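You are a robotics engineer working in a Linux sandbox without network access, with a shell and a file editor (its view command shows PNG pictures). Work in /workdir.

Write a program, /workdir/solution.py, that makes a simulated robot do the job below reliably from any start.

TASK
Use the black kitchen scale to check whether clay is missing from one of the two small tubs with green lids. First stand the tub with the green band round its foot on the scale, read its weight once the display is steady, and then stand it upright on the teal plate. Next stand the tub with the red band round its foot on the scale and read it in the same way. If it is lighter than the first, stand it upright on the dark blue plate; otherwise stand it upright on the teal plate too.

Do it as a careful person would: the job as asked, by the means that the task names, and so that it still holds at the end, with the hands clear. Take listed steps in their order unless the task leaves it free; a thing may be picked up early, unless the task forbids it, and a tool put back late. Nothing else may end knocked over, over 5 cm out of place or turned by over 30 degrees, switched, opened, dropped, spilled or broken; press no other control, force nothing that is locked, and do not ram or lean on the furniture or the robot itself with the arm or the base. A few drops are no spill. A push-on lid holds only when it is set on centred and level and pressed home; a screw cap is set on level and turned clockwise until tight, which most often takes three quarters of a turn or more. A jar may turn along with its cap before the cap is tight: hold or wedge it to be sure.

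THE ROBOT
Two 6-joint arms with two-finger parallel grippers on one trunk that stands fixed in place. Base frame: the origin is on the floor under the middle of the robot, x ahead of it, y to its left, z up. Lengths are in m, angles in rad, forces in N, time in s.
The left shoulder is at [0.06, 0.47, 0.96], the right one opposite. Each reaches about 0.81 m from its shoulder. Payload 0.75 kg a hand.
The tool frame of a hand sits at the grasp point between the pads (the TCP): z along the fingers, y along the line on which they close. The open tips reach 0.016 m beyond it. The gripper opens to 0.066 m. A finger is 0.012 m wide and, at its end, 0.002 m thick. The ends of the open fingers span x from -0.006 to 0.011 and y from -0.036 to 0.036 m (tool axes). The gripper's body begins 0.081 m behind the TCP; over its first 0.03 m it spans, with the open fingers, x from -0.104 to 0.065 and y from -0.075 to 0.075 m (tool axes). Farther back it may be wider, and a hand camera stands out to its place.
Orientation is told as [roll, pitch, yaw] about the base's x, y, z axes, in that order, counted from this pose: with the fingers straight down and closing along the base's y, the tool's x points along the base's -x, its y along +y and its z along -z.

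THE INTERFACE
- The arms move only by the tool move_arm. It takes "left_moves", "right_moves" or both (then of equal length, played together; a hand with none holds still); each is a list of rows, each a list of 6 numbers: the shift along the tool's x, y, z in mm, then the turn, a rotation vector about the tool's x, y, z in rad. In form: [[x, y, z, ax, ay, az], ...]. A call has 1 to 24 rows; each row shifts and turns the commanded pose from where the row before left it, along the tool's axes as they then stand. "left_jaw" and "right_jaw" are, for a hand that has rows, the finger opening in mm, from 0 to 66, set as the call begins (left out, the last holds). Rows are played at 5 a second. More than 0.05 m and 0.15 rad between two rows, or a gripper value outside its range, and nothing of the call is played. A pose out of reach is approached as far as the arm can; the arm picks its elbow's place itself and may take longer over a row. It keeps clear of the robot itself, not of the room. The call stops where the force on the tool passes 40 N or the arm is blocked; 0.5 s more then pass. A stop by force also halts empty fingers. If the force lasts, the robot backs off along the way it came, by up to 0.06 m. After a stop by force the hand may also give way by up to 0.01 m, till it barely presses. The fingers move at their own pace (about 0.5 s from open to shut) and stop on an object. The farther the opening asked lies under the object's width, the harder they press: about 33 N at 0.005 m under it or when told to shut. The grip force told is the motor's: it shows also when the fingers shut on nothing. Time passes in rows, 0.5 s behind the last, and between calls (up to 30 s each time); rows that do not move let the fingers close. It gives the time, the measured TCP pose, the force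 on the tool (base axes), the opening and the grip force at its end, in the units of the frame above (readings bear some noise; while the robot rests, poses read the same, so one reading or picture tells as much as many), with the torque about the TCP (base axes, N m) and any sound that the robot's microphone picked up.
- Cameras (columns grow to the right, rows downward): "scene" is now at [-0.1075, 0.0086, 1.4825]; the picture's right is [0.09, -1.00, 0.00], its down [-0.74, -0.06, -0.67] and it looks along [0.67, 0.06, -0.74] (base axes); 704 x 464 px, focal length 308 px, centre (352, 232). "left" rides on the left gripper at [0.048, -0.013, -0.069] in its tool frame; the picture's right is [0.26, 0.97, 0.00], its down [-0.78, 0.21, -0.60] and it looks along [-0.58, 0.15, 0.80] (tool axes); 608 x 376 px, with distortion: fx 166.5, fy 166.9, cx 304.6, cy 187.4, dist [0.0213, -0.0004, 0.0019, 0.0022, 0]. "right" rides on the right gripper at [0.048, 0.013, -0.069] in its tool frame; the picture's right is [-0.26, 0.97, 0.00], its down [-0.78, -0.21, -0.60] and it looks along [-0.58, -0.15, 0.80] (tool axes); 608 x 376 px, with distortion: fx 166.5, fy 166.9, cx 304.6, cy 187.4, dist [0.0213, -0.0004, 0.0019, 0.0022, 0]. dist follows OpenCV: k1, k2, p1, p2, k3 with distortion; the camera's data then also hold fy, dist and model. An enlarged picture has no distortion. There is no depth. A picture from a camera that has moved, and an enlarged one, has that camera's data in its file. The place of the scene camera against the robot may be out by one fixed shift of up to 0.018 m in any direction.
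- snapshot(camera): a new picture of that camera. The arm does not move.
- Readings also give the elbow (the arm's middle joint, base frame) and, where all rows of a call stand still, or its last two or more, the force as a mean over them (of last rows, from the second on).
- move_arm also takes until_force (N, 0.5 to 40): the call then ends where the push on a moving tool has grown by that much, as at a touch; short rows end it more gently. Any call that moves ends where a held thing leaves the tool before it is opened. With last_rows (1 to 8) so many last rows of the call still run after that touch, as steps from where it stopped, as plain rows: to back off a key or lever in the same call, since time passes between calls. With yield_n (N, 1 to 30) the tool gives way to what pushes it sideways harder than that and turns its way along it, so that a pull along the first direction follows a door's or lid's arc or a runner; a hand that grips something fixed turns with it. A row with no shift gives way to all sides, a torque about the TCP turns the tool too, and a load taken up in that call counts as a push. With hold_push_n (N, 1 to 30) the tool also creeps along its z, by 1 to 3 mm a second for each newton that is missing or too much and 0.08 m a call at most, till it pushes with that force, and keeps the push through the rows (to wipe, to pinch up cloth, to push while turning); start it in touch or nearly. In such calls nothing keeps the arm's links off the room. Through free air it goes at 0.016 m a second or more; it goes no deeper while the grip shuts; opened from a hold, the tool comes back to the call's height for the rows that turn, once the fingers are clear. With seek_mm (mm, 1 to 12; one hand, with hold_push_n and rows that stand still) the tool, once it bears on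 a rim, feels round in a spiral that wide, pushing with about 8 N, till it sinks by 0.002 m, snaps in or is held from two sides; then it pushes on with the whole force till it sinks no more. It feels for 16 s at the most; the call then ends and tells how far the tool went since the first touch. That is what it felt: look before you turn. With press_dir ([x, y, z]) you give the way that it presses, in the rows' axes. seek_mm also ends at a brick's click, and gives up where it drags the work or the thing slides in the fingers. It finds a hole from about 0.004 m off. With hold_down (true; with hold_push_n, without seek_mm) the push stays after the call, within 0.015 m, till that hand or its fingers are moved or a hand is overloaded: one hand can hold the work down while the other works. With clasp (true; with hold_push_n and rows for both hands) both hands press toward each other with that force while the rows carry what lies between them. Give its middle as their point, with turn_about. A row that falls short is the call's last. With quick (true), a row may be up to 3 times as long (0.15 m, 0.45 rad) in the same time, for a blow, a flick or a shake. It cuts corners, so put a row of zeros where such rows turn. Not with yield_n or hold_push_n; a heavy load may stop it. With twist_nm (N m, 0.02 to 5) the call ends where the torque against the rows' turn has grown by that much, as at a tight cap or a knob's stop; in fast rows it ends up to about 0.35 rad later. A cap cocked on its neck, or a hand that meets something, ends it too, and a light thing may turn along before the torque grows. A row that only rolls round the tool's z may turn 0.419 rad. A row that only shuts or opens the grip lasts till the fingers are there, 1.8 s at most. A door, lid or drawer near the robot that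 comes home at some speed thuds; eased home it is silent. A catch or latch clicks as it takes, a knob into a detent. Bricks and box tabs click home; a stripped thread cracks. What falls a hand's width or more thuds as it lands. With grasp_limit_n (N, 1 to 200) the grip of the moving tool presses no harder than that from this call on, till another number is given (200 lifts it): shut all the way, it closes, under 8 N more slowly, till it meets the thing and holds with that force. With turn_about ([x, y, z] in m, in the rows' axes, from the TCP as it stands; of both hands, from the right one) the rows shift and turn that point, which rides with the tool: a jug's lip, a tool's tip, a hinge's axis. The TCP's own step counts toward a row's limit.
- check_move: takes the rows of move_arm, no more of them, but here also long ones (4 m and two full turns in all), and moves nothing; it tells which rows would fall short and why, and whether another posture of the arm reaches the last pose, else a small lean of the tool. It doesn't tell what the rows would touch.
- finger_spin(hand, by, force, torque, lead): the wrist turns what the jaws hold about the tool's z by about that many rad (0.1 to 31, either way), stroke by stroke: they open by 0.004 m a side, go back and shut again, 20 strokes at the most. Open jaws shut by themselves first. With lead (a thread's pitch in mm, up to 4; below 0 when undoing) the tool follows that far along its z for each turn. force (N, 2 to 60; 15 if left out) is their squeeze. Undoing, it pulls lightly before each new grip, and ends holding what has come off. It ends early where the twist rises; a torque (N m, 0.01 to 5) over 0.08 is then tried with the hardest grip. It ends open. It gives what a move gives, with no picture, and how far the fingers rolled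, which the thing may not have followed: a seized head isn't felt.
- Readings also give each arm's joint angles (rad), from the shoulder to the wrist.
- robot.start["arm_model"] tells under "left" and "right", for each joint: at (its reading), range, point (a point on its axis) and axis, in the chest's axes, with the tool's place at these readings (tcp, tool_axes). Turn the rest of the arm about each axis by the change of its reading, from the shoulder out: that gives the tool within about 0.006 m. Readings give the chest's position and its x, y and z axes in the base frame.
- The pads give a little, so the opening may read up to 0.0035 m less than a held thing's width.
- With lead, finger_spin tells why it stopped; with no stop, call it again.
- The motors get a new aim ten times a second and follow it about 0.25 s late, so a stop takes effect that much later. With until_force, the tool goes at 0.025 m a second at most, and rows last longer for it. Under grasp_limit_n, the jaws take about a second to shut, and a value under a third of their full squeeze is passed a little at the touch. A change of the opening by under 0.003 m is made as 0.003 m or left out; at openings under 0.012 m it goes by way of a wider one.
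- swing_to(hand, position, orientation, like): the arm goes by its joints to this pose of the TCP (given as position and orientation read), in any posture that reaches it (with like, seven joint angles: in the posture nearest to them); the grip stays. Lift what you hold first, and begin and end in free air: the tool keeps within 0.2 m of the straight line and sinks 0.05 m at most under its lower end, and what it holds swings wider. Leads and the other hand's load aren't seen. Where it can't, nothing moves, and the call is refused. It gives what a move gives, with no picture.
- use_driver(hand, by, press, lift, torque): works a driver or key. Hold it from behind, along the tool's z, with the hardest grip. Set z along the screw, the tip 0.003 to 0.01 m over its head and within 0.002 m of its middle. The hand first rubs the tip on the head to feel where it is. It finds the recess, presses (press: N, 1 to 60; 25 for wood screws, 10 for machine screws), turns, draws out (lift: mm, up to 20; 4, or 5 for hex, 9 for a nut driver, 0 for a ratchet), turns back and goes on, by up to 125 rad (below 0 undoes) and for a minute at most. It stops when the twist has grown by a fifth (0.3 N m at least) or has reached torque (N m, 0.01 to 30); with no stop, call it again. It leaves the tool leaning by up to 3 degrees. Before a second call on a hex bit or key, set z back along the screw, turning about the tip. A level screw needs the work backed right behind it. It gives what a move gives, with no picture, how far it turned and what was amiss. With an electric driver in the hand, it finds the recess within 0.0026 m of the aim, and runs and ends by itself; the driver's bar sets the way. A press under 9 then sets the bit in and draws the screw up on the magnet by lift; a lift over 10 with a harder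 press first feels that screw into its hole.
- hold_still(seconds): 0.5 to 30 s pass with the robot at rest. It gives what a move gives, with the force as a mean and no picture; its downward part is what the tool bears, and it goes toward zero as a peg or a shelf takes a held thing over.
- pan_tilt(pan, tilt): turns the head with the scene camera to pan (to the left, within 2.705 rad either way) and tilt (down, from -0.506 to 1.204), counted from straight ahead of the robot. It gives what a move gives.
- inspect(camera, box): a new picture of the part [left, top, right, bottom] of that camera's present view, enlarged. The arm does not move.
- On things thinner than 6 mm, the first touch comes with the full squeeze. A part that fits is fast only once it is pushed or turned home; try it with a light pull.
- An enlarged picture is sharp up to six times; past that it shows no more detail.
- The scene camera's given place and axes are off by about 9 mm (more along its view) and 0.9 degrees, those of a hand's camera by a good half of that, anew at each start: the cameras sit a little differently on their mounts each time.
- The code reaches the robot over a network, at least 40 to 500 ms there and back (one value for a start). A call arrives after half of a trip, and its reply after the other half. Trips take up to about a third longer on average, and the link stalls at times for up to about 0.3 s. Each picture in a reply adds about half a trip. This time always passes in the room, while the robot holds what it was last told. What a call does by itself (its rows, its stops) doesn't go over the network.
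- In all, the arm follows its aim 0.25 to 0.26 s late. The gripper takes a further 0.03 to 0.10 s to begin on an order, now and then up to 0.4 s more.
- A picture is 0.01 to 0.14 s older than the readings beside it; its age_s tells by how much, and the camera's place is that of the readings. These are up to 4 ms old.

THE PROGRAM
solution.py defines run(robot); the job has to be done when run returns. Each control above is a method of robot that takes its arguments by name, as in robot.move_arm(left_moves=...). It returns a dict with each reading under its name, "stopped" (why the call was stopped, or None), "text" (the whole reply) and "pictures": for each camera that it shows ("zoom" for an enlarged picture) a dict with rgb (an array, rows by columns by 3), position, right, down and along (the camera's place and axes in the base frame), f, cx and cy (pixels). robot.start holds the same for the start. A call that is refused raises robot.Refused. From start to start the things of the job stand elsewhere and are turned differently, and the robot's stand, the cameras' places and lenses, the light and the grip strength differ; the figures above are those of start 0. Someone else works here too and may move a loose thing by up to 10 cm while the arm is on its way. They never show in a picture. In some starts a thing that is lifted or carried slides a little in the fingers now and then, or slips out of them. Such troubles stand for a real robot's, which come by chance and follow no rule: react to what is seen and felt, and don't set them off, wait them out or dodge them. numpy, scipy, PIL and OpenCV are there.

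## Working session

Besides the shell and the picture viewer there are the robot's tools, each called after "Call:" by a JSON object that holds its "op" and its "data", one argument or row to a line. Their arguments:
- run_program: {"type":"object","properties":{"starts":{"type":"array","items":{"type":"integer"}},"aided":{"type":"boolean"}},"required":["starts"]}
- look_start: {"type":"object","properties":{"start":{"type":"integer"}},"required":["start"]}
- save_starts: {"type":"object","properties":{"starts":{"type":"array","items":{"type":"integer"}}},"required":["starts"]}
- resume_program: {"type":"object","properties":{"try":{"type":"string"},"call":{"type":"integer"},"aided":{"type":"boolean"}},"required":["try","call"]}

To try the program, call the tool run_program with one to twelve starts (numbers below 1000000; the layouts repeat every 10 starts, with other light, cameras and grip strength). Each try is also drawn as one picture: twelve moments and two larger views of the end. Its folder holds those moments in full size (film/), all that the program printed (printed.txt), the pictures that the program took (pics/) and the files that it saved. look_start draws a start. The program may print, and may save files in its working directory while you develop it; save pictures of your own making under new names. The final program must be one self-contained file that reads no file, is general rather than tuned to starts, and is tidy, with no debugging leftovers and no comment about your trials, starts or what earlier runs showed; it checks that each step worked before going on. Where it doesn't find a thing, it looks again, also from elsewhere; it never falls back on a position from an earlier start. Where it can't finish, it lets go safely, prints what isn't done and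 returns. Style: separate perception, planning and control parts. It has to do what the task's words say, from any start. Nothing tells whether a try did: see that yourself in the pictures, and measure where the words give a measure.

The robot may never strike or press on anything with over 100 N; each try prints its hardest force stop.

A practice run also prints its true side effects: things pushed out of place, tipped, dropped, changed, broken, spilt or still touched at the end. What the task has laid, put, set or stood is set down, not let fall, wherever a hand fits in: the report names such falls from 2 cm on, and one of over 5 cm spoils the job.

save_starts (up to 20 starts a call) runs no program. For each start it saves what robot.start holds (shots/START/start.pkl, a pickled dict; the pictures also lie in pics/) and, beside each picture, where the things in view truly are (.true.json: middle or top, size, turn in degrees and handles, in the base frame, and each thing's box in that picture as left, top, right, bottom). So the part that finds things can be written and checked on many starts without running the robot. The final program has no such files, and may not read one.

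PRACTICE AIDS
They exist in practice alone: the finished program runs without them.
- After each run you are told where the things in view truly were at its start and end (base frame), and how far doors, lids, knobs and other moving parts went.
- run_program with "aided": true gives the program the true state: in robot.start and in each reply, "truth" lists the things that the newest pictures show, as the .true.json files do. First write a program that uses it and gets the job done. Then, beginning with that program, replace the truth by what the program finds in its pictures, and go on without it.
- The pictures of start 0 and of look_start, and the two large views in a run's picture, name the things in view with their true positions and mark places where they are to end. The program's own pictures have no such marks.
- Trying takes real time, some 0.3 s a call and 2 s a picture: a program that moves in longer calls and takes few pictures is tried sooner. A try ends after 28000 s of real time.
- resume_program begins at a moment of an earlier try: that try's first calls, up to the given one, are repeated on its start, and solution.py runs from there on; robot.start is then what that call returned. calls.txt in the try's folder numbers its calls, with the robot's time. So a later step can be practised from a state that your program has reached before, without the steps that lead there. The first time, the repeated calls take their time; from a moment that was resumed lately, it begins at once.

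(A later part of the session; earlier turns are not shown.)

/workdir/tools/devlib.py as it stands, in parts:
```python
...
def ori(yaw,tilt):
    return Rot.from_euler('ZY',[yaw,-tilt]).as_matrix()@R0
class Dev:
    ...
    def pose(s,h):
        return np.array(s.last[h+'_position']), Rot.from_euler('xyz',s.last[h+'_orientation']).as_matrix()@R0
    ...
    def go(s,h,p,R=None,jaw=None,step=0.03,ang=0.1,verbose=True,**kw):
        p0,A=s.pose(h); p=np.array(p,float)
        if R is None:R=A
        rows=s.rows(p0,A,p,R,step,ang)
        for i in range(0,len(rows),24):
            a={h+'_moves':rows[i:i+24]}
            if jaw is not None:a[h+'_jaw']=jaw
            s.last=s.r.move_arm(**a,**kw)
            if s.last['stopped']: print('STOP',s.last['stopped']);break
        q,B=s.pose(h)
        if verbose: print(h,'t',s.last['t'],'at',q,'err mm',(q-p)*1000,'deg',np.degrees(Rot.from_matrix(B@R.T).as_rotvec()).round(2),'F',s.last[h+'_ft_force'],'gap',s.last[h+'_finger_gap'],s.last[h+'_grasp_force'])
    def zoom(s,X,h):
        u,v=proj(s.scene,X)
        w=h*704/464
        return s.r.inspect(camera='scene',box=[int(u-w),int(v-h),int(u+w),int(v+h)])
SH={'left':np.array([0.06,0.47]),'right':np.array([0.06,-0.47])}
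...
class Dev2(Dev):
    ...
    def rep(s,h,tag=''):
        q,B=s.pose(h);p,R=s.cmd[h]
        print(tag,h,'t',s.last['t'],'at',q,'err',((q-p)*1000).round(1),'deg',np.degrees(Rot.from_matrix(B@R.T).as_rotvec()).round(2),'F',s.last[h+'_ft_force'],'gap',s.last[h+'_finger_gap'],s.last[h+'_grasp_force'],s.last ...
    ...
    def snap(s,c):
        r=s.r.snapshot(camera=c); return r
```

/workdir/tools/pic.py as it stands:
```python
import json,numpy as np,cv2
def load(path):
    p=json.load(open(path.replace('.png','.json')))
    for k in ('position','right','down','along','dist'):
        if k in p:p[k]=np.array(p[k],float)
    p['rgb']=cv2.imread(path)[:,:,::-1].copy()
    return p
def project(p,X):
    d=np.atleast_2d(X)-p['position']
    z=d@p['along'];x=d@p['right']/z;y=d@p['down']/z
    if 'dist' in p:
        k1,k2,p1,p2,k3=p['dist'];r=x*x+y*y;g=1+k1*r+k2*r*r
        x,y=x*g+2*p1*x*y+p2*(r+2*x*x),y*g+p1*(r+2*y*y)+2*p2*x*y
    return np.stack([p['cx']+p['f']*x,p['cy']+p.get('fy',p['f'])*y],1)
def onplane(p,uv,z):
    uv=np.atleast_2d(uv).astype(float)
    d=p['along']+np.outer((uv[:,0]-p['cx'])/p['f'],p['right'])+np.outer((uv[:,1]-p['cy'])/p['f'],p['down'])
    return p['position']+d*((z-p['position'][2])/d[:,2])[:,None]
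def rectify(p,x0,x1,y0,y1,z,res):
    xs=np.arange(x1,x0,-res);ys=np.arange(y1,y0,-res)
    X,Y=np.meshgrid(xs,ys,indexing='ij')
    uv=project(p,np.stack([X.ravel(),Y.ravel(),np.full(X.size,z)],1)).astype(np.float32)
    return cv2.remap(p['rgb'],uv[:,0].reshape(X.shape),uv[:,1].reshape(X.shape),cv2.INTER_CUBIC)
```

```bash
cd /workdir; cat > /tmp/col.py <<'E'
import sys;sys.path.insert(0,'tools')
from pic import *
np.set_printoptions(precision=2,suppress=True,linewidth=200)
# colour at true box centres
for cam in ['scene','left','right']:
  print(cam)
  for s in range(20):
    p=load(f'shots/{s}/pics/000_{cam}.png');T=json.load(open(f'shots/{s}/pics/000_{cam}.true.json'))['things']
    out=[]
    for t in T:
        if 'box' not in t: continue
        l,tp,r,b=t['box'];n=t['name']
        y=t['centre'][1]
        if n=='side plate': n='teal' if y>0 else 'blue' if y>-0.3 else None
        elif n=='lid': n='lid' if (y>0)==(cam!='right') else None
        else: n=None
        if not n: continue
        pat=p['rgb'][max(0,tp+(b-tp)//4):b-(b-tp)//4,max(0,l+(r-l)//4):r-(r-l)//4].reshape(-1,3).astype(float)
        if len(pat)==0: continue
        pat=pat[pat.max(1)>70]
        if len(pat)==0: continue
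        c=np.median(pat,0);h=cv2.cvtColor(np.float32(c/255)[None,None],cv2.COLOR_RGB2HSV)[0,0]
        out.append((n,f'{n} {c.astype(int)} h{h[0]:.0f} s{h[1]:.2f}'))
    hsv=cv2.cvtColor(np.float32(p['rgb'])/255,cv2.COLOR_RGB2HSV)
    w=(hsv[...,0]<55)&(hsv[...,0]>15)&(hsv[...,1]>0.35)&(hsv[...,2]>0.4)
    g=(hsv[...,1]<0.25)&(hsv[...,2]>0.35)
    print(s,'wood',np.median(p['rgb'][w],0).astype(int),'grey',np.median(p['rgb'][g],0).astype(int),' | '.join(o[1] for o in sorted(out)))
E
python3 /tmp/col.py
```

```text
scene
0 wood [207 155 101] grey [167 154 141] blue [ 85 114 159] h216 s0.47 | lid [129 147 102] h84 s0.31 | teal [119 222 222] h180 s0.46
1 wood [196 150  97] grey [153 142 132] blue [ 83 108 149] h217 s0.44 | lid [ 88 103  67] h84 s0.35 | teal [110 205 204] h179 s0.46
2 wood [205 171 112] grey [172 173 162] blue [ 77 121 175] h213 s0.56 | lid [106 134  91] h99 s0.32 | teal [121 237 242] h182 s0.50
3 wood [174 134  83] grey [140 134 121] blue [ 70  99 137] h214 s0.49 | lid [80 98 62] h90 s0.37 | teal [ 93 183 177] h176 s0.49
4 wood [189 148 100] grey [160 155 144] blue [ 98 128 180] h218 s0.46 | lid [146 176 125] h96 s0.29 | teal [116 220 226] h183 s0.49
5 wood [194 144  90] grey [162 148 128] blue [ 68  98 136] h214 s0.50 | lid [ 94 110  70] h84 s0.36 | teal [113 209 202] h176 s0.46
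6 wood [166 130  86] grey [141 137 128] blue [ 75 108 156] h216 s0.52 | lid [122 150 106] h98 s0.29 | teal [ 93 185 187] h181 s0.50
7 wood [195 157 103] grey [148 143 136] blue [ 94 121 164] h217 s0.43 | lid [122 148 102] h94 s0.31 | teal [111 208 210] h181 s0.47
8 wood [206 168 110] grey [162 158 148] blue [116 150 200] h216 s0.42 | lid [171 201 142] h91 s0.29 | teal [119 228 230] h181 s0.48
9 wood [198 155 104] grey [160 152 141] blue [ 69  97 141] h217 s0.51 | lid [123 147 104] h93 s0.29 | teal [110 215 217] h181 s0.49
10 wood [208 162 104] grey [164 153 140] blue [ 97 125 170] h217 s0.43 | lid [167 189 131] h83 s0.31 | teal [125 222 220] h179 s0.44
11 wood [164 128  82] grey [140 137 124] blue [ 60  91 133] h215 s0.55 | lid [ 82 104  68] h97 s0.35 | teal [ 86 178 179] h181 s0.52
12 wood [183 142  93] grey [162 155 141] blue [ 83 112 158] h217 s0.47 | lid [136 160 112] h90 s0.30 | teal [108 201 203] h181 s0.47
13 wood [183 150 107] grey [158 159 157] blue [ 71 109 170] h217 s0.58 | lid [ 94 120  90] h112 s0.25 | teal [104 207 220] h187 s0.53
14 wood [207 166 109] grey [170 162 149] blue [107 138 186] h216 s0.42 | lid [157 185 127] h89 s0.31 | teal [123 229 228] h179 s0.46
15 wood [188 146  97] grey [163 155 141] blue [ 70 108 157] h214 s0.55 | lid [103 124  86] h93 s0.31 | teal [105 199 200] h181 s0.47
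16 wood [191 152 103] grey [161 157 145] blue [ 97 140 203] h216 s0.52 | lid [ 93 117  82] h101 s0.30 | teal [107 211 217] h183 s0.51
17 wood [174 135  86] grey [144 138 126] blue [ 62  90 129] h215 s0.52 | lid [ 99 121  80] h92 s0.34 | teal [ 92 187 184] h178 s0.51
18 wood [190 156 109] grey [174 174 164] blue [ 85 128 188] h215 s0.55 | lid [149 187 135] h104 s0.28 | teal [112 228 235] h183 s0.52
19 wood [196 159 104] grey [169 163 145] blue [ 82 115 161] h215 s0.49 | lid [130 157 108] h93 s0.31 | teal [123 217 220] h182 s0.44
left
0 wood [231 179 119] grey [163 150 135] blue [138 160 117] h91 s0.27 | lid [131 148 104] h83 s0.30 | teal [136 227 225] h179 s0.40
1 wood [192 148  95] grey [148 137 117] blue [ 70 106 147] h212 s0.52 | lid [83 95 62] h82 s0.35 | teal [103 184 177] h175 s0.44
2 wood [214 174 116] grey [168 161 140] blue [ 88 131 184] h213 s0.52 | lid [109 126  87] h86 s0.31 | teal [148 219 219] h180 s0.32
3 wood [212 168 109] grey [160 154 134] blue [ 80 123 176] h213 s0.55 | lid [ 93 111  74] h89 s0.33 | teal [124 214 210] h177 s0.42
4 wood [194 150  98] grey [153 140 123] blue [ 72  97 128] h213 s0.44 | lid [139 157 107] h82 s0.32 | teal [104 190 187] h178 s0.45
5 wood [201 160 104] grey [161 154 134] blue [154 151 124] h54 s0.19 | lid [ 94 111  75] h88 s0.32 | teal [131 209 204] h176 s0.37
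6 wood [197 151 100] grey [151 141 127] blue [ 68 100 146] h215 s0.53 | lid [134 158 109] h89 s0.31 | teal [ 80 167 165] h179 s0.52
7 wood [228 188 125] grey [170 164 146] blue [ 93 131 157] h205 s0.41 | lid [142 171 120] h94 s0.30 | teal [149 240 239] h179 s0.38
8 wood [197 163 109] grey [152 146 133] blue [112 157 208] h212 s0.46 | lid [164 187 133] h86 s0.29 | teal [115 210 212] h181 s0.46
9 wood [192 148 104] grey [148 136 129] blue [ 62  87 133] h219 s0.53 | lid [105 121  89] h90 s0.26 | teal [ 95 183 193] h186 s0.51
10 wood [197 157 104] grey [161 152 139] blue [ 68  96 138] h216 s0.51 | lid [150 171 121] h85 s0.29 | teal [108 200 202] h181 s0.47
11 wood [198 149  93] grey [160 148 125] blue [ 75 111 152] h212 s0.51 | lid [ 93 109  69] h83 s0.37 | teal [109 191 181] h173 s0.43
12 wood [227 179 120] grey [177 166 150] blue [ 73 105 149] h215 s0.51 | lid [159 183 130] h87 s0.29 | teal [143 227 226] h179 s0.37
13 wood [189 160 115] grey [149 150 144] blue [ 79 126 194] h215 s0.59 | lid [ 91 115  88] h113 s0.23 | teal [114 196 207] h187 s0.45
14 wood [204 168 109] grey [166 162 143] blue [ 76 103 143] h216 s0.47 | lid [147 178 121] h93 s0.32 | teal [111 212 208] h178 s0.48
15 wood [205 169 115] grey [154 154 139] blue [ 88 131 191] h215 s0.54 | lid [108 132  95] h99 s0.28 | teal [129 210 213] h182 s0.39
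16 wood [208 175 120] grey [174 175 162] blue [ 99 142 198] h214 s0.50 | lid [ 98 123  89] h104 s0.28 | teal [117 217 225] h184 s0.48
17 wood [186 148  95] grey [151 145 127] blue [ 84 103  74] h99 s0.28 | lid [103 123  84] h91 s0.32 | teal [110 189 184] h176 s0.42
18 wood [196 176 112] grey [159 169 146] blue [ 80 119 159] h210 s0.50 | lid [141 185 123] h103 s0.34 | teal [103 222 212] h175 s0.54
19 wood [224 182 120] grey [177 167 145] blue [ 88 128 179] h214 s0.51 | lid [138 157 109] h84 s0.31 | teal [131 215 212] h178 s0.39
right
0 wood [198 149  99] grey [158 143 131] blue [ 67 104 156] h215 s0.57 | lid [134 155 106] h86 s0.32 | teal [121 196 195] h179 s0.38
1 wood [199 156 103] grey [161 153 137] blue [ 64 101 151] h214 s0.58 | lid [137 165 113] h92 s0.32
2 wood [208 172 111] grey [163 156 138] blue [ 69 108 156] h213 s0.56 | lid [149 177 119] h89 s0.33 | teal [135 214 211] h178 s0.37
3 wood [194 145  93] grey [162 148 131] blue [ 65  99 144] h214 s0.55 | lid [126 146  96] h84 s0.34
4 wood [223 179 121] grey [175 167 154] blue [ 83 126 185] h215 s0.55 | lid [148 179 125] h94 s0.30 | teal [137 233 234] h181 s0.41
5 wood [198 159 105] grey [161 155 140] blue [ 72 116 171] h213 s0.58 | lid [134 164 112] h95 s0.32 | teal [113 214 216] h181 s0.48
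6 wood [194 156 106] grey [153 149 140] blue [ 71 121 184] h213 s0.61 | lid [125 156 110] h100 s0.29
7 wood [199 157 101] grey [164 152 134] blue [ 72 104 147] h214 s0.51 | lid [122 143  95] h86 s0.34 | teal [118 193 187] h175 s0.39
8 wood [216 175 116] grey [170 163 145] blue [ 94 143 203] h213 s0.54 | lid [163 192 131] h89 s0.32 | teal [127 231 232] h181 s0.45
9 wood [231 184 125] grey [156 147 138] blue [75 70 67] h22 s0.11 | lid [116 139  96] h92 s0.31 | teal [135 240 243] h182 s0.44
10 wood [224 182 121] grey [161 152 139] blue [ 87 134 195] h214 s0.55 | lid [161 190 130] h89 s0.32 | teal [145 243 245] h181 s0.41
11 wood [179 140  90] grey [153 147 129] blue [ 57  93 137] h213 s0.58 | lid [117 143  95] h93 s0.34
12 wood [210 174 114] grey [157 154 138] blue [ 75 122 179] h213 s0.58 | lid [145 179 122] h96 s0.32 | teal [125 225 224] h179 s0.44
13 wood [203 167 120] grey [161 157 154] blue [ 68 114 182] h216 s0.63 | lid [132 165 122] h106 s0.26
14 wood [207 162 105] grey [173 161 143] blue [105 137 182] h215 s0.42 | lid [151 178 117] h87 s0.34 | teal [126 229 224] h177 s0.45
15 wood [213 161 105] grey [166 152 136] blue [ 76 118 173] h214 s0.56 | lid [141 165 110] h86 s0.33 | teal [109 207 204] h178 s0.47
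16 wood [179 141  95] grey [164 157 144] blue [ 91 140 199] h213 s0.54 | lid [152 179 129] h92 s0.28
17 wood [189 146  96] grey [163 154 137] blue [ 52  82 123] h215 s0.58 | lid [101 122  80] h90 s0.34 | teal [100 194 191] h178 s0.48
18 wood [210 170 117] grey [170 163 151] blue [109 150 207] h215 s0.47 | lid [154 184 129] h93 s0.30 | teal [119 205 208] h182 s0.43
19 wood [241 202 134] grey [152 149 133] blue [ 89 138 199] h213 s0.55 | lid [178 214 147] h92 s0.31 | teal [170 255 254] h179 s0.33
```

```bash
cd /workdir; cat > /tmp/f.py <<'E'
import sys;sys.path.insert(0,'tools')
from pic import *
from scipy.spatial.transform import Rotation as Rot
import pickle
R0=np.diag([-1.,1,-1])
rows=[]
for cam in ['left','right']:
    ims=[]
    for s in [1,2,4,8,13,16]:
        p=load(f'shots/{s}/pics/000_{cam}.png');d=pickle.load(open(f'shots/{s}/start.pkl','rb'))
        R=Rot.from_euler('xyz',d[cam+'_orientation']).as_matrix()@R0;t=np.array(d[cam+'_position'])
        if s<3: print(cam,R.T@(p['position']-t),R.T@p['right'],R.T@p['down'],R.T@p['along'])
        S=3;im=cv2.resize(p['rgb'],None,fx=S,fy=S,interpolation=cv2.INTER_CUBIC)
        im=(255*(im/255.)**0.6).astype(np.uint8)
        for y in (-0.0335,0.0335):
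            for x in (-0.006,0.006):
                u=project(p,t+R@np.array([x,y,0.016]))[0]
                cv2.circle(im,tuple(np.round((u+0.5)*S).astype(int).tolist()),3,(255,0,255),-1)
        ims.append(im[110*S:240*S,195*S:415*S])
    rows+= [np.hstack(ims[:3]),np.hstack(ims[3:])]
cv2.imwrite('/tmp/a.png',np.vstack(rows)[:,:,::-1])
E
python3 /tmp/f.py
```

```text
left [ 0.04631924 -0.01241574 -0.0680202 ] [2.58292422e-01 9.66106835e-01 3.28812124e-04] [-0.77654929  0.20783159 -0.59479117] [-0.57472341  0.15331394  0.80382083]
left [ 0.04751999 -0.01381893 -0.06877352] [0.25565265 0.96680921 0.00206831] [-0.77514496  0.20618452 -0.5970718 ] [-0.5777326   0.15108898  0.80211018]
right [ 0.04876402  0.01279631 -0.07009183] [-0.25531954  0.96685626  0.00164474] [-0.77583086 -0.20384187 -0.59713692] [-0.57699581 -0.15372932  0.80215805]
right [ 0.04775041  0.0131997  -0.07009762] [-0.25706079  0.96636683  0.00185143] [-0.77511129 -0.20508678 -0.59766209] [-0.57720832 -0.15508974  0.80181494]
```

View /tmp/a.png

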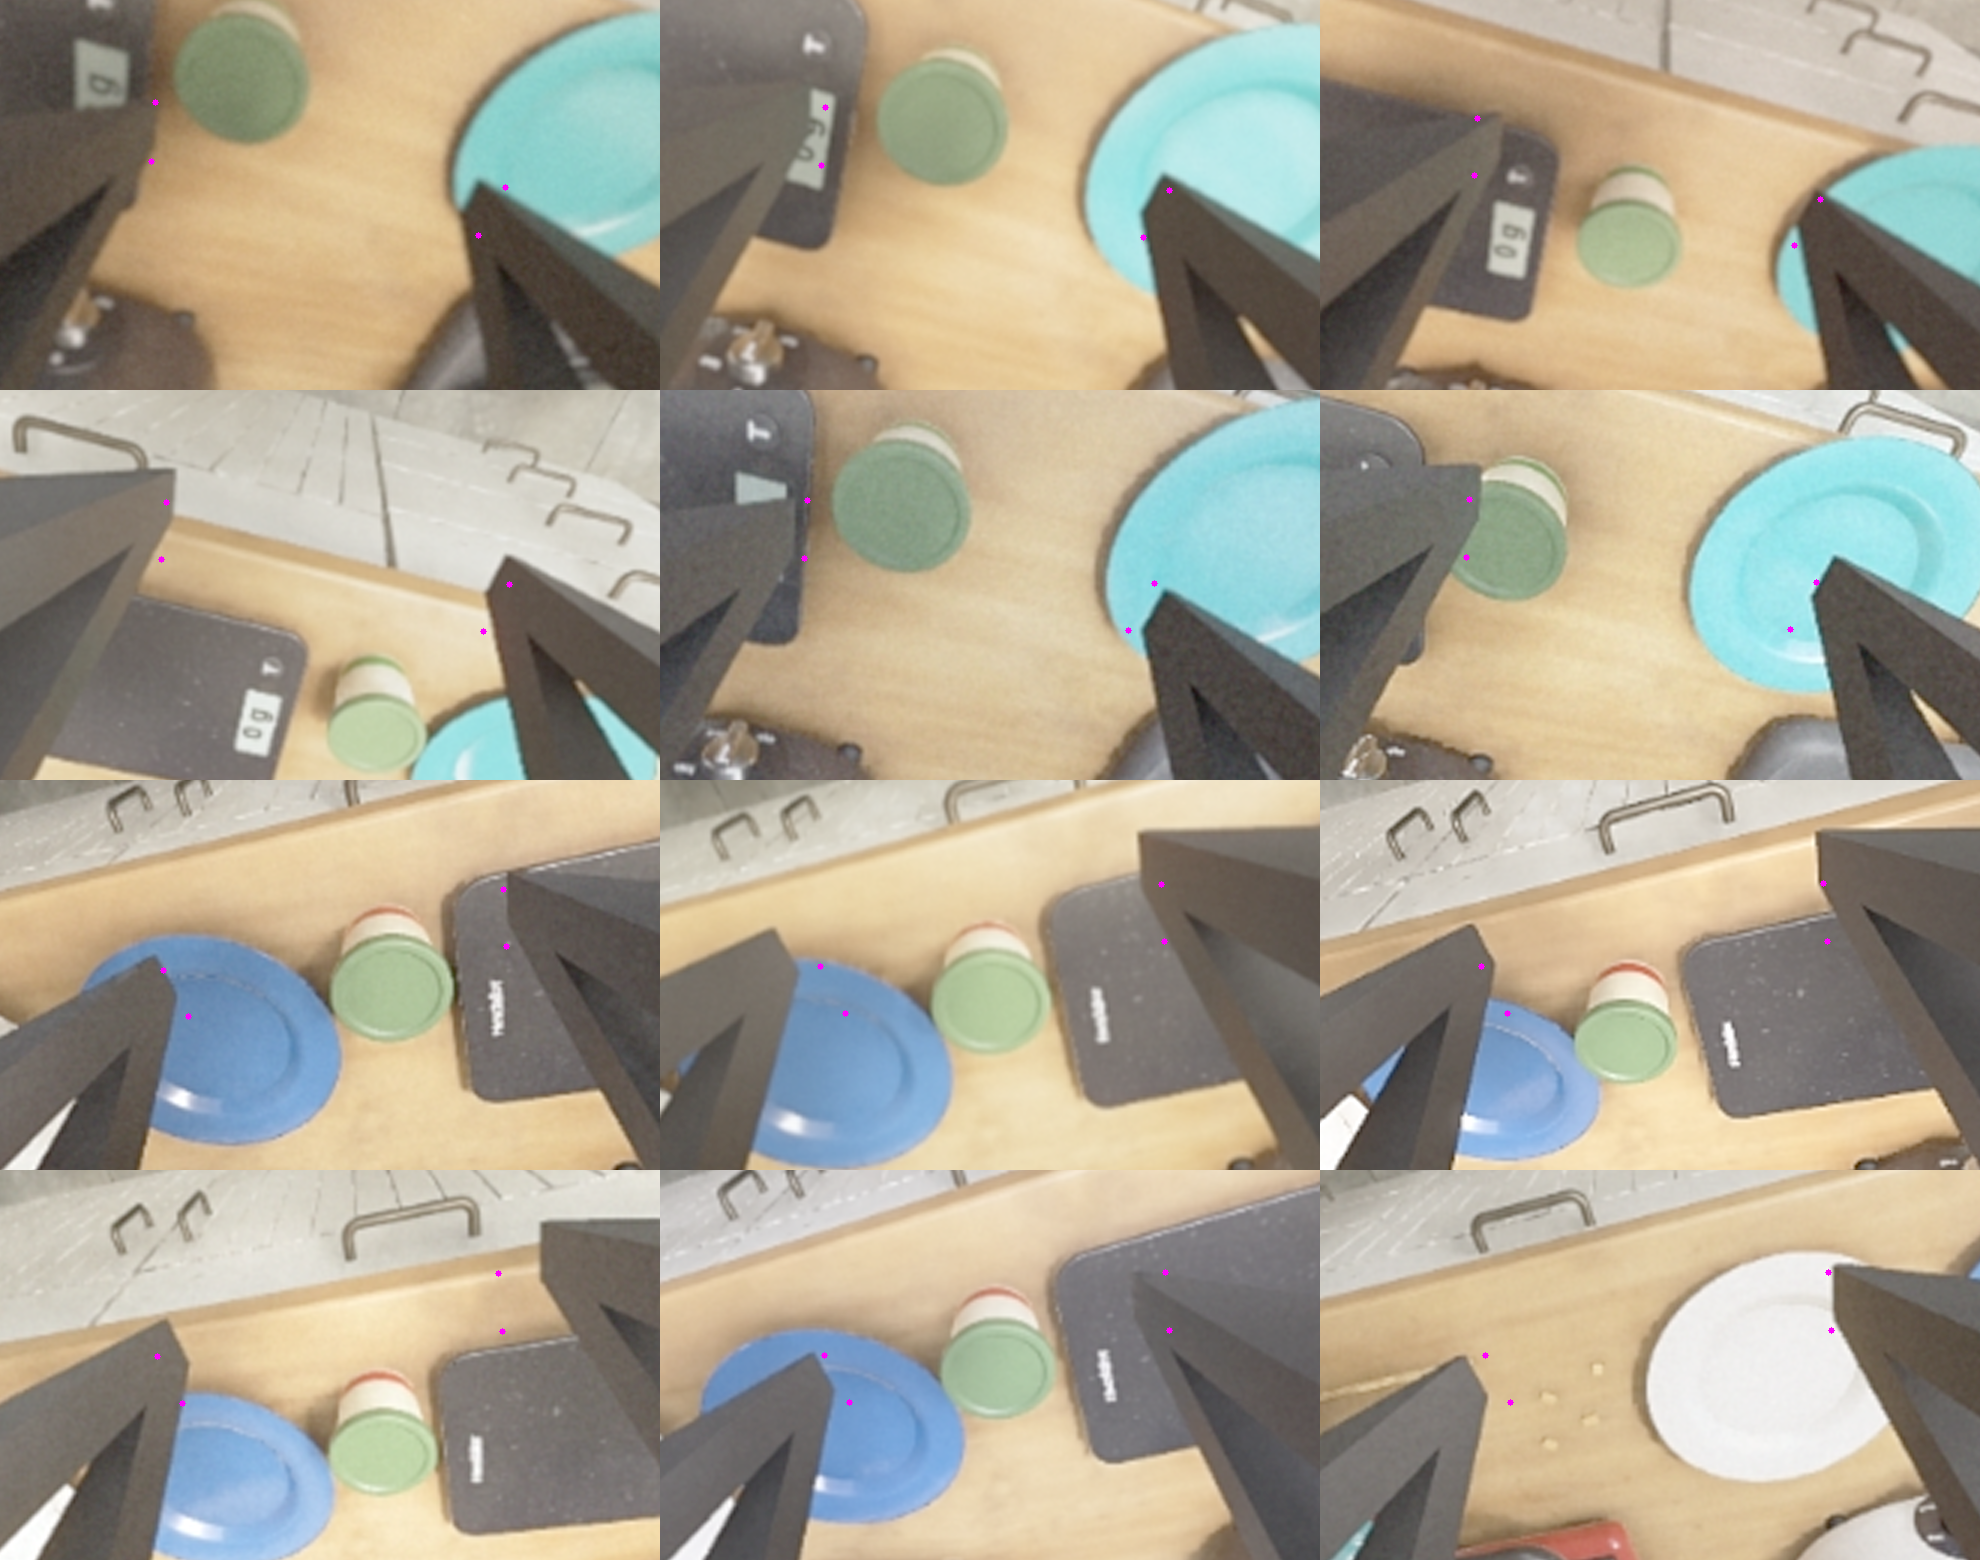

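```bash
cd /workdir; cat > /tmp/ff.py <<'E'
import sys;sys.path.insert(0,'tools')
from pic import *
from scipy.spatial.transform import Rotation as Rot
from scipy.optimize import least_squares
from scipy.ndimage import map_coordinates
import pickle
np.set_printoptions(precision=2,suppress=True,linewidth=200)
R0=np.diag([-1.,1,-1])
data=[]
for cam in ['left','right']:
    for s in range(20):
        p=load(f'shots/{s}/pics/000_{cam}.png');d=pickle.load(open(f'shots/{s}/start.pkl','rb'))
        R=Rot.from_euler('xyz',d[cam+'_orientation']).as_matrix()@R0;t=np.array(d[cam+'_position'])
        data.append(dict(cam=cam,s=s,rgb=p['rgb'],o=R.T@(p['position']-t),A=np.array([p['right'],p['down'],p['along']])@R,p=p,gap=d[cam+'_finger_gap']))
for cam in ['left','right']:
    o=np.mean([d['o'] for d in data if d['cam']==cam],0);A=np.mean([d['A'] for d in data if d['cam']==cam],0)
    print(cam,o*1000,np.std([d['o'] for d in data if d['cam']==cam],0)*1000,A.round(4).tolist())
    for d in data:
        if d['cam']==cam:d['o0']=o;d['A0']=Rot.from_matrix(A).as_matrix()
def pj(d,q,X):
    c=(X-d['o0']-q[:3]/1000)@Rot.from_rotvec(np.radians(q[3:])).as_matrix()@d['A0'].T
    x,y=c[:,0]/c[:,2],c[:,1]/c[:,2];k1,k2,p1,p2,k3=d['p']['dist'];r=x*x+y*y;g=1+k1*r+k2*r*r
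    return np.stack([304.1+166.5*(x*g+2*p1*x*y+p2*(r+2*x*x)),186.9+166.9*(y*g+p1*(r+2*y*y)+2*p2*x*y)],1)
# model (mm): outer back, outer tip, inner tip +x, inner tip -x, inner back
m0=np.array([14.,46.5,-14, 8.5,35.3,16, 8.5,33.5,16, -1.5,33.5,16, -14,36.8,-18])
def model(m):
    V=m.reshape(5,3)/1000;P=[];T=[]
    for sg in (1,-1):
        W=V*[1,sg,1];mid=W.mean(0)
        for a,b,n in ((0,1,24),(2,3,8),(3,4,24)):
            t=np.linspace(0.12,0.88,n) if n==8 else np.linspace(0.04,0.96,n)
            P.append(W[a]+np.outer(t,W[b]-W[a]));T.append(np.tile((W[b]-W[a])*sg,(n,1)))
    return np.vstack(P),np.vstack(T)
def normals(d,q,P,T):
    u=pj(d,q,P);t=pj(d,q,P+T*0.01)-u;t/=np.linalg.norm(t,axis=1)[:,None]
    return u,np.stack([-t[:,1],t[:,0]],1)
def edges(sc,u,n,reach):
    st=np.arange(-reach-2,reach+2.01,0.5);g=u[:,None]+st[None,:,None]*n[:,None]
    pr=map_coordinates(sc,[g[...,1],g[...,0]],order=1,mode='nearest')
    dr=pr[:,:-4]-pr[:,4:];k=1+np.argmax(dr[:,1:-1],1);i=np.arange(len(u))
    a,b,c=dr[i,k-1],dr[i,k],dr[i,k+1]
    off=st[k+2]+0.5*np.clip(0.5*(a-c)/np.minimum(a-2*b+c,-1e-6),-1,1)
    return u+n*off[:,None],b
P,T=model(m0)
for d in data:
    d['sc']=-cv2.GaussianBlur(d['rgb'].astype(np.float32),(0,0),0.8).max(2)
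    u,n=normals(d,np.zeros(6),P,T)
    if d['s']==0: print(u[[0,23,28,55,56,79,84,111]],n[[0,23,28,55,56,79,84,111]])
    best=None
    G=np.stack(np.meshgrid(*[np.arange(-10,10.1,1.25)]*3),-1).reshape(-1,3)
    U=np.array([pj(d,np.r_[g,0,0,0],P) for g in G])
    f=lambda w:map_coordinates(d['sc'],[w[...,1],w[...,0]],order=1,mode='nearest')
    S=np.clip(f(U-2.5*n)-f(U+2.5*n),-30,50).mean(1)
    d['q']=np.r_[G[np.argmax(S)],0,0,0];d['S']=S.max()
m=m0.copy()
free=[0,1,3,4,6,7,9,10,12,13,8,11]
for it in range(5):
    P,T=model(m)
    for d in data:
        u,n=normals(d,d['q'],P,T);e,b=edges(d['sc'],u,n,[4,3,2,2,2][it]);d['e'],d['n'],d['w']=e,n,np.clip((b-8)/25,0,1)
    def unpack(x):
        mm=m0.copy();mm[free]=x[:len(free)];return mm,x[len(free):].reshape(-1,6)
    def res(x):
        mm,Q=unpack(x);P,_=model(mm);r=[]
        for d,q in zip(data,Q):
            r.append(d['w']*((pj(d,q,P)-d['e'])*d['n']).sum(1)/0.3);r.append(q/[3,3,3,.35,.35,.35])
        r.append((mm-m0)/3);r.append([(mm[7]-33.5)/0.02,(mm[10]-33.5)/0.02,(mm[8]+mm[11]-32)/0.02])
        return np.concatenate(r)
    r=least_squares(res,np.r_[m[free],np.concatenate([d['q'] for d in data])],loss='soft_l1',max_nfev=12)
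    m,Q=unpack(r.x)
    for d,q in zip(data,Q):d['q']=q
    print(m.reshape(5,3).round(2).tolist(),r.cost)
P,T=model(m)
for d in data:
    rr=((pj(d,d['q'],P)-d['e'])*d['n']).sum(1)[d['w']>0.5]
    print(d['cam'],d['s'],d['q'],round(d['S'],1),len(rr),np.median(np.abs(rr)).round(2))
for cam in ('left','right'):print(np.mean([d['q'] for d in data if d['cam']==cam],0),np.std([d['q'] for d in data if d['cam']==cam],0))
ims=[]
for d in data[::4][:9]:
    S=3;im=cv2.resize(d['rgb'],None,fx=S,fy=S,interpolation=cv2.INTER_CUBIC);im=(255*(im/255.)**0.6).astype(np.uint8)
    for u in pj(d,d['q'],P):cv2.circle(im,tuple(np.round((u+0.5)*S).astype(int).tolist()),1,(255,0,255),-1)
    ims.append(im[110*S:280*S,150*S:460*S])
cv2.imwrite('/tmp/a.png',np.vstack([np.hstack(ims[i:i+2]) for i in (0,2,6)])[:,:,::-1])
E
time python3 /tmp/ff.py
```

```text
left [ 47.89 -12.49 -68.31] [1.   1.14 0.22] [[0.2563, 0.9666, 0.0002], [-0.7758, 0.2059, -0.5965], [-0.5766, 0.1527, 0.8026]]
right [ 47.75  12.57 -70.01] [0.52 0.61 0.32] [[-0.2561, 0.9667, 0.0002], [-0.7757, -0.2054, -0.5967], [-0.5768, -0.1529, 0.8024]]
[[414.5  199.51]
 [367.49 170.89]
 [358.87 177.  ]
 [367.42 240.66]
 [187.42 148.48]
 [240.93 140.2 ]
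 [245.48 150.41]
 [214.81 214.1 ]] [[ 0.52 -0.85]
 [ 0.52 -0.85]
 [-0.88 -0.48]
 [-0.98  0.2 ]
 [-0.15 -0.99]
 [-0.15 -0.99]
 [ 1.    0.06]
 [ 0.88  0.47]]
[[419.03 146.01]
 [366.53 138.6 ]
 [362.03 148.78]
 [392.17 211.23]
 [196.36 196.62]
 [241.71 169.19]
 [250.11 175.27]
 [241.93 237.4 ]] [[ 0.14 -0.99]
 [ 0.14 -0.99]
 [-1.    0.06]
 [-0.88  0.48]
 [-0.52 -0.86]
 [-0.52 -0.86]
 [ 0.88 -0.48]
 [ 0.98  0.2 ]]
[[14.26, 47.34, -14.0], [7.86, 35.4, 16.0], [8.52, 33.82, 16.09], [-1.91, 33.61, 15.9], [-13.45, 36.54, -18.0]] 3966.0790565392754
[[14.35, 47.85, -14.0], [8.08, 35.12, 16.0], [7.75, 33.52, 15.98], [-1.87, 33.49, 16.02], [-13.13, 36.32, -18.0]] 2109.0610132229453
[[14.48, 48.33, -14.0], [8.3, 35.12, 16.0], [-1.8, 33.52, 16.11], [-1.61, 33.46, 15.89], [-12.59, 36.14, -18.0]] 1751.6318110573156
[[14.27, 46.32, -14.0], [8.16, 32.71, 16.0], [-4.86, 33.5, 17.65], [-1.34, 33.5, 14.35], [-11.77, 36.03, -18.0]] 1390.1694164566336
[[13.07, 50.37, -14.0], [6.88, 36.89, 16.0], [-0.99, 33.51, 15.93], [-1.09, 33.52, 16.03], [-11.79, 35.9, -18.0]] 1643.1973461122611
left 0 [-2.34 -0.53  0.91  0.    0.27  0.02] 30.0 60 0.06
left 1 [  5.22   1.76 -10.5    0.26   0.06   0.16] 39.2 74 0.14
left 2 [ 11.9   -3.9  -16.7   -0.71  -2.03   2.94] 32.9 71 0.26
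left 3 [ 3.84 -2.81 -8.87  0.04  0.28  0.39] 40.0 78 0.08
left 4 [ 2.02  3.37 -6.78  2.28  1.84  1.07] 33.4 72 0.32
left 5 [-0.25 -1.47 -8.2  -0.28  0.21 -0.95] 32.2 58 0.11
left 6 [-3.36  3.81 -0.01  0.07  0.25  0.78] 38.8 84 0.16
left 7 [-3.89 -3.82 -5.81  0.09  0.12 -0.51] 31.1 67 0.15
left 8 [-0.48 -1.81 -9.81  0.21  0.03 -0.1 ] 43.7 83 0.07
left 9 [ 7.86  4.17 -3.05  0.6  -0.1  -0.53] 32.0 61 0.09
left 10 [ 1.14 11.82  4.97  0.22 -0.93  1.26] 31.8 55 0.09
left 11 [  4.38  -0.82 -11.44   0.61   0.69   0.78] 41.1 77 0.08
left 12 [-8.74  8.61  4.96 -0.27 -0.03  0.29] 33.5 57 0.13
left 13 [ 2.56 -5.79 -6.16 -0.73  0.66 -2.1 ] 33.2 68 0.13
left 14 [-8.44  0.89  6.99  0.09 -0.    0.59] 38.1 71 0.09
left 15 [  0.07  -3.2  -11.95  -0.71  -0.27  -0.12] 37.6 70 0.19
left 16 [-2.53 -0.83 -4.39  0.02 -0.26 -0.1 ] 42.7 82 0.12
left 17 [  1.99   1.88 -15.73   0.5    0.49  -0.62] 31.7 74 0.13
left 18 [-4.13  2.    4.33  0.34 -0.18 -0.17] 37.9 72 0.06
left 19 [ 15.47  -6.1  -18.52  -0.04  -1.19   1.6 ] 30.0 68 0.18
right 0 [-4.65  5.22 -4.6   0.05 -0.84  0.01] 41.6 73 0.06
right 1 [-0.39 -0.44 -2.74  0.1   0.29 -0.18] 39.1 63 0.17
right 2 [-8.1   3.56 -2.36 -0.1   0.08 -0.1 ] 43.3 78 0.07
right 3 [ 4.59  0.54 -3.34 -0.13 -0.02  0.04] 33.4 50 0.08
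right 4 [-4.35 -0.43 -8.17  0.   -0.29  0.28] 42.4 77 0.08
right 5 [  5.59  -3.66 -17.     0.29  -0.09   0.46] 33.5 55 0.07
right 6 [-2.99 -0.84 -3.82  0.16  0.    0.28] 44.1 81 0.08
right 7 [-4.22 -0.12 -7.06  0.18 -0.15 -0.13] 39.2 71 0.08
right 8 [-5.07 -5.8  -1.14  0.03 -0.33  0.14] 44.7 82 0.06
right 9 [ -3.59   0.87 -15.79  -1.32   4.62   2.91] 34.1 85 0.47
right 10 [ 0.12  1.35 -1.34 -0.81  0.69 -0.19] 34.6 69 0.22
right 11 [ 0.71 -5.31  6.36  0.5   0.1  -0.02] 31.2 48 0.11
right 12 [ -1.8    0.27 -10.26  -0.84   0.05  -0.04] 39.7 70 0.12
right 13 [ 4.85  3.9  -8.8  -0.2  -0.31  0.09] 32.7 49 0.1
right 14 [ 9.3  -0.19 -1.99 -0.39  0.28 -0.65] 38.2 73 0.15
right 15 [ 4.51 -2.57 -4.2  -0.17 -0.02 -0.3 ] 32.8 49 0.06
right 16 [-0.18 -1.82  3.09 -0.59 -0.43 -0.71] 48.3 91 0.1
right 17 [ 0.23  3.44 -1.31  0.62  0.33  1.25] 30.2 52 0.07
right 18 [ 9.61 -0.75 -3.86  0.08 -0.03  0.23] 42.7 80 0.1
right 19 [-1.83 -2.99 -2.87  0.39  0.12 -0.3 ] 39.5 72 0.11
[ 1.11  0.36 -5.79  0.13 -0.01  0.23] [5.91 4.43 7.38 0.63 0.76 1.02]
[ 0.12 -0.29 -4.56 -0.11  0.2   0.15] [4.76 2.86 5.39 0.47 1.06 0.75]
real	0m36.751s
user	0m45.947s
sys	0m0.584s
```

View /tmp/a.png

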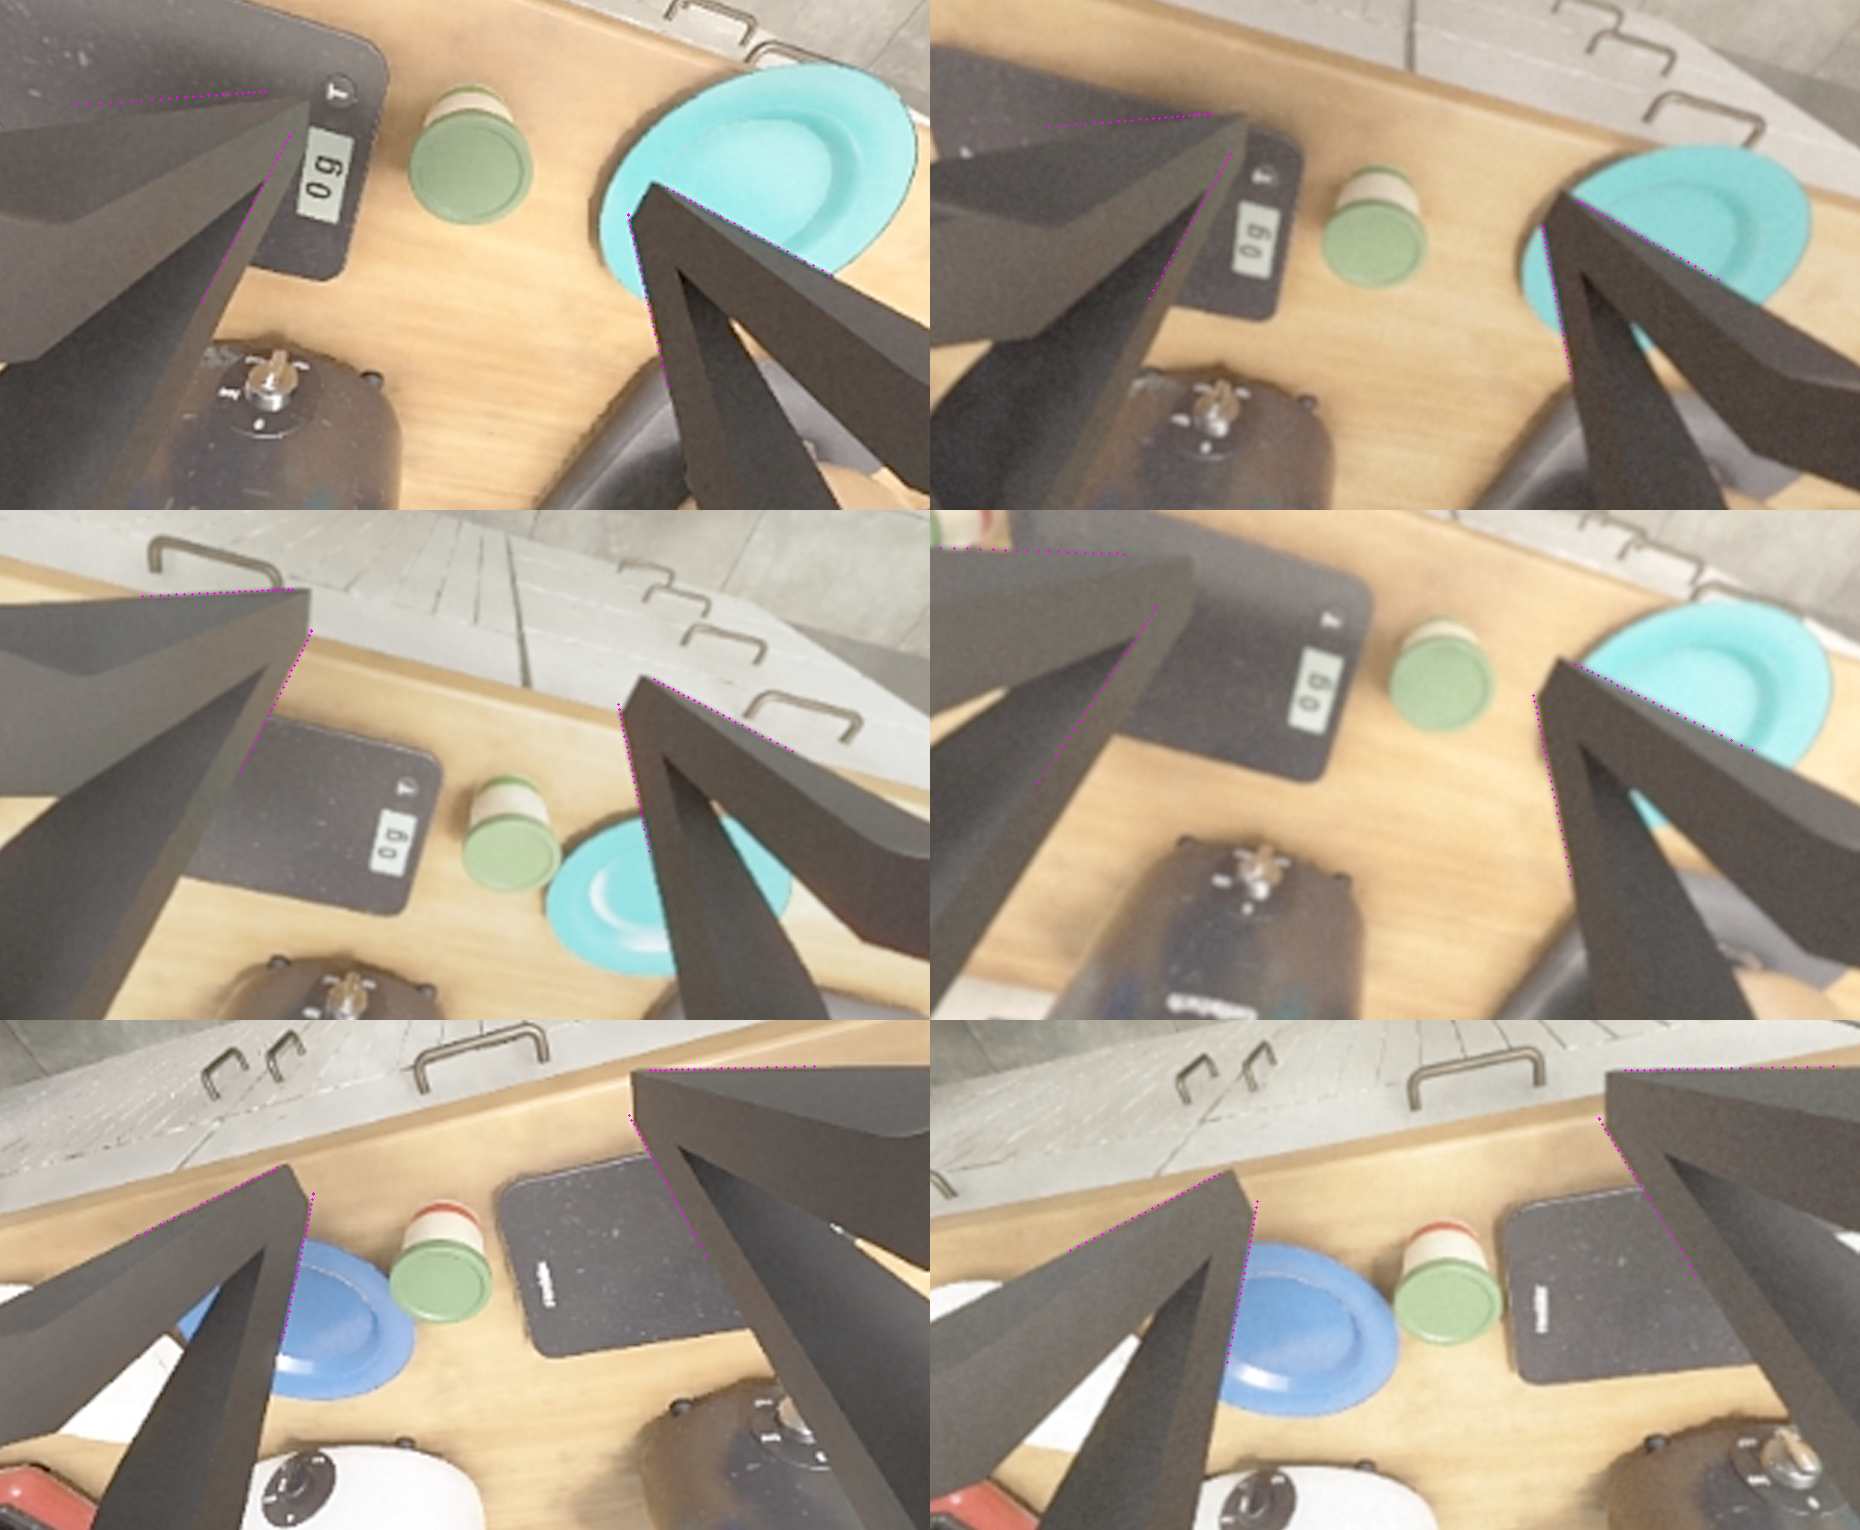

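```bash
cd /workdir; cat tools/devlib.py - > solution.py <<'E'
def run(robot):
    d=Dev2(robot)
    log=[]
    def both(tilt,z,r=0.24):
        a={}
        for h,sg in (('left',1),('right',-1)):
            yaw=0.3*sg
            p=np.array([0.06+r*np.cos(yaw),SH[h][1]+r*np.sin(yaw),z]);R=ori(yaw,np.radians(tilt))
            a[h]=d.rows(*d.cmd[h],p,R,0.04,0.12);d.cmd[h]=(p,R)
        n=max(len(v) for v in a.values())
        d.last=robot.move_arm(**{h+'_moves':v+[[0]*6]*(n-len(v)) for h,v in a.items()},left_jaw=66,right_jaw=66)
        for h in SH:
            d.rep(h,'J');log.append((h,tilt,d.snap(h)['pictures'][h],d.pose(h)))
    both(0,1.12);both(-25,1.10,0.2);both(70,1.18,0.27);both(35,1.08)
    d.snap('scene')
    T=robot.start['truth']
    for t in T:
        if t['name']=='modelling clay tub': d.zoom(t['centre'],38)
        if t['name']=='side plate' and t['size'][0]<0.19: d.zoom(t['centre'],55)
        if t['name']=='kitchen scale': d.zoom(np.array(t['centre'])+[0,0.086,0.009],38)
E
```

```text
(no output)
```

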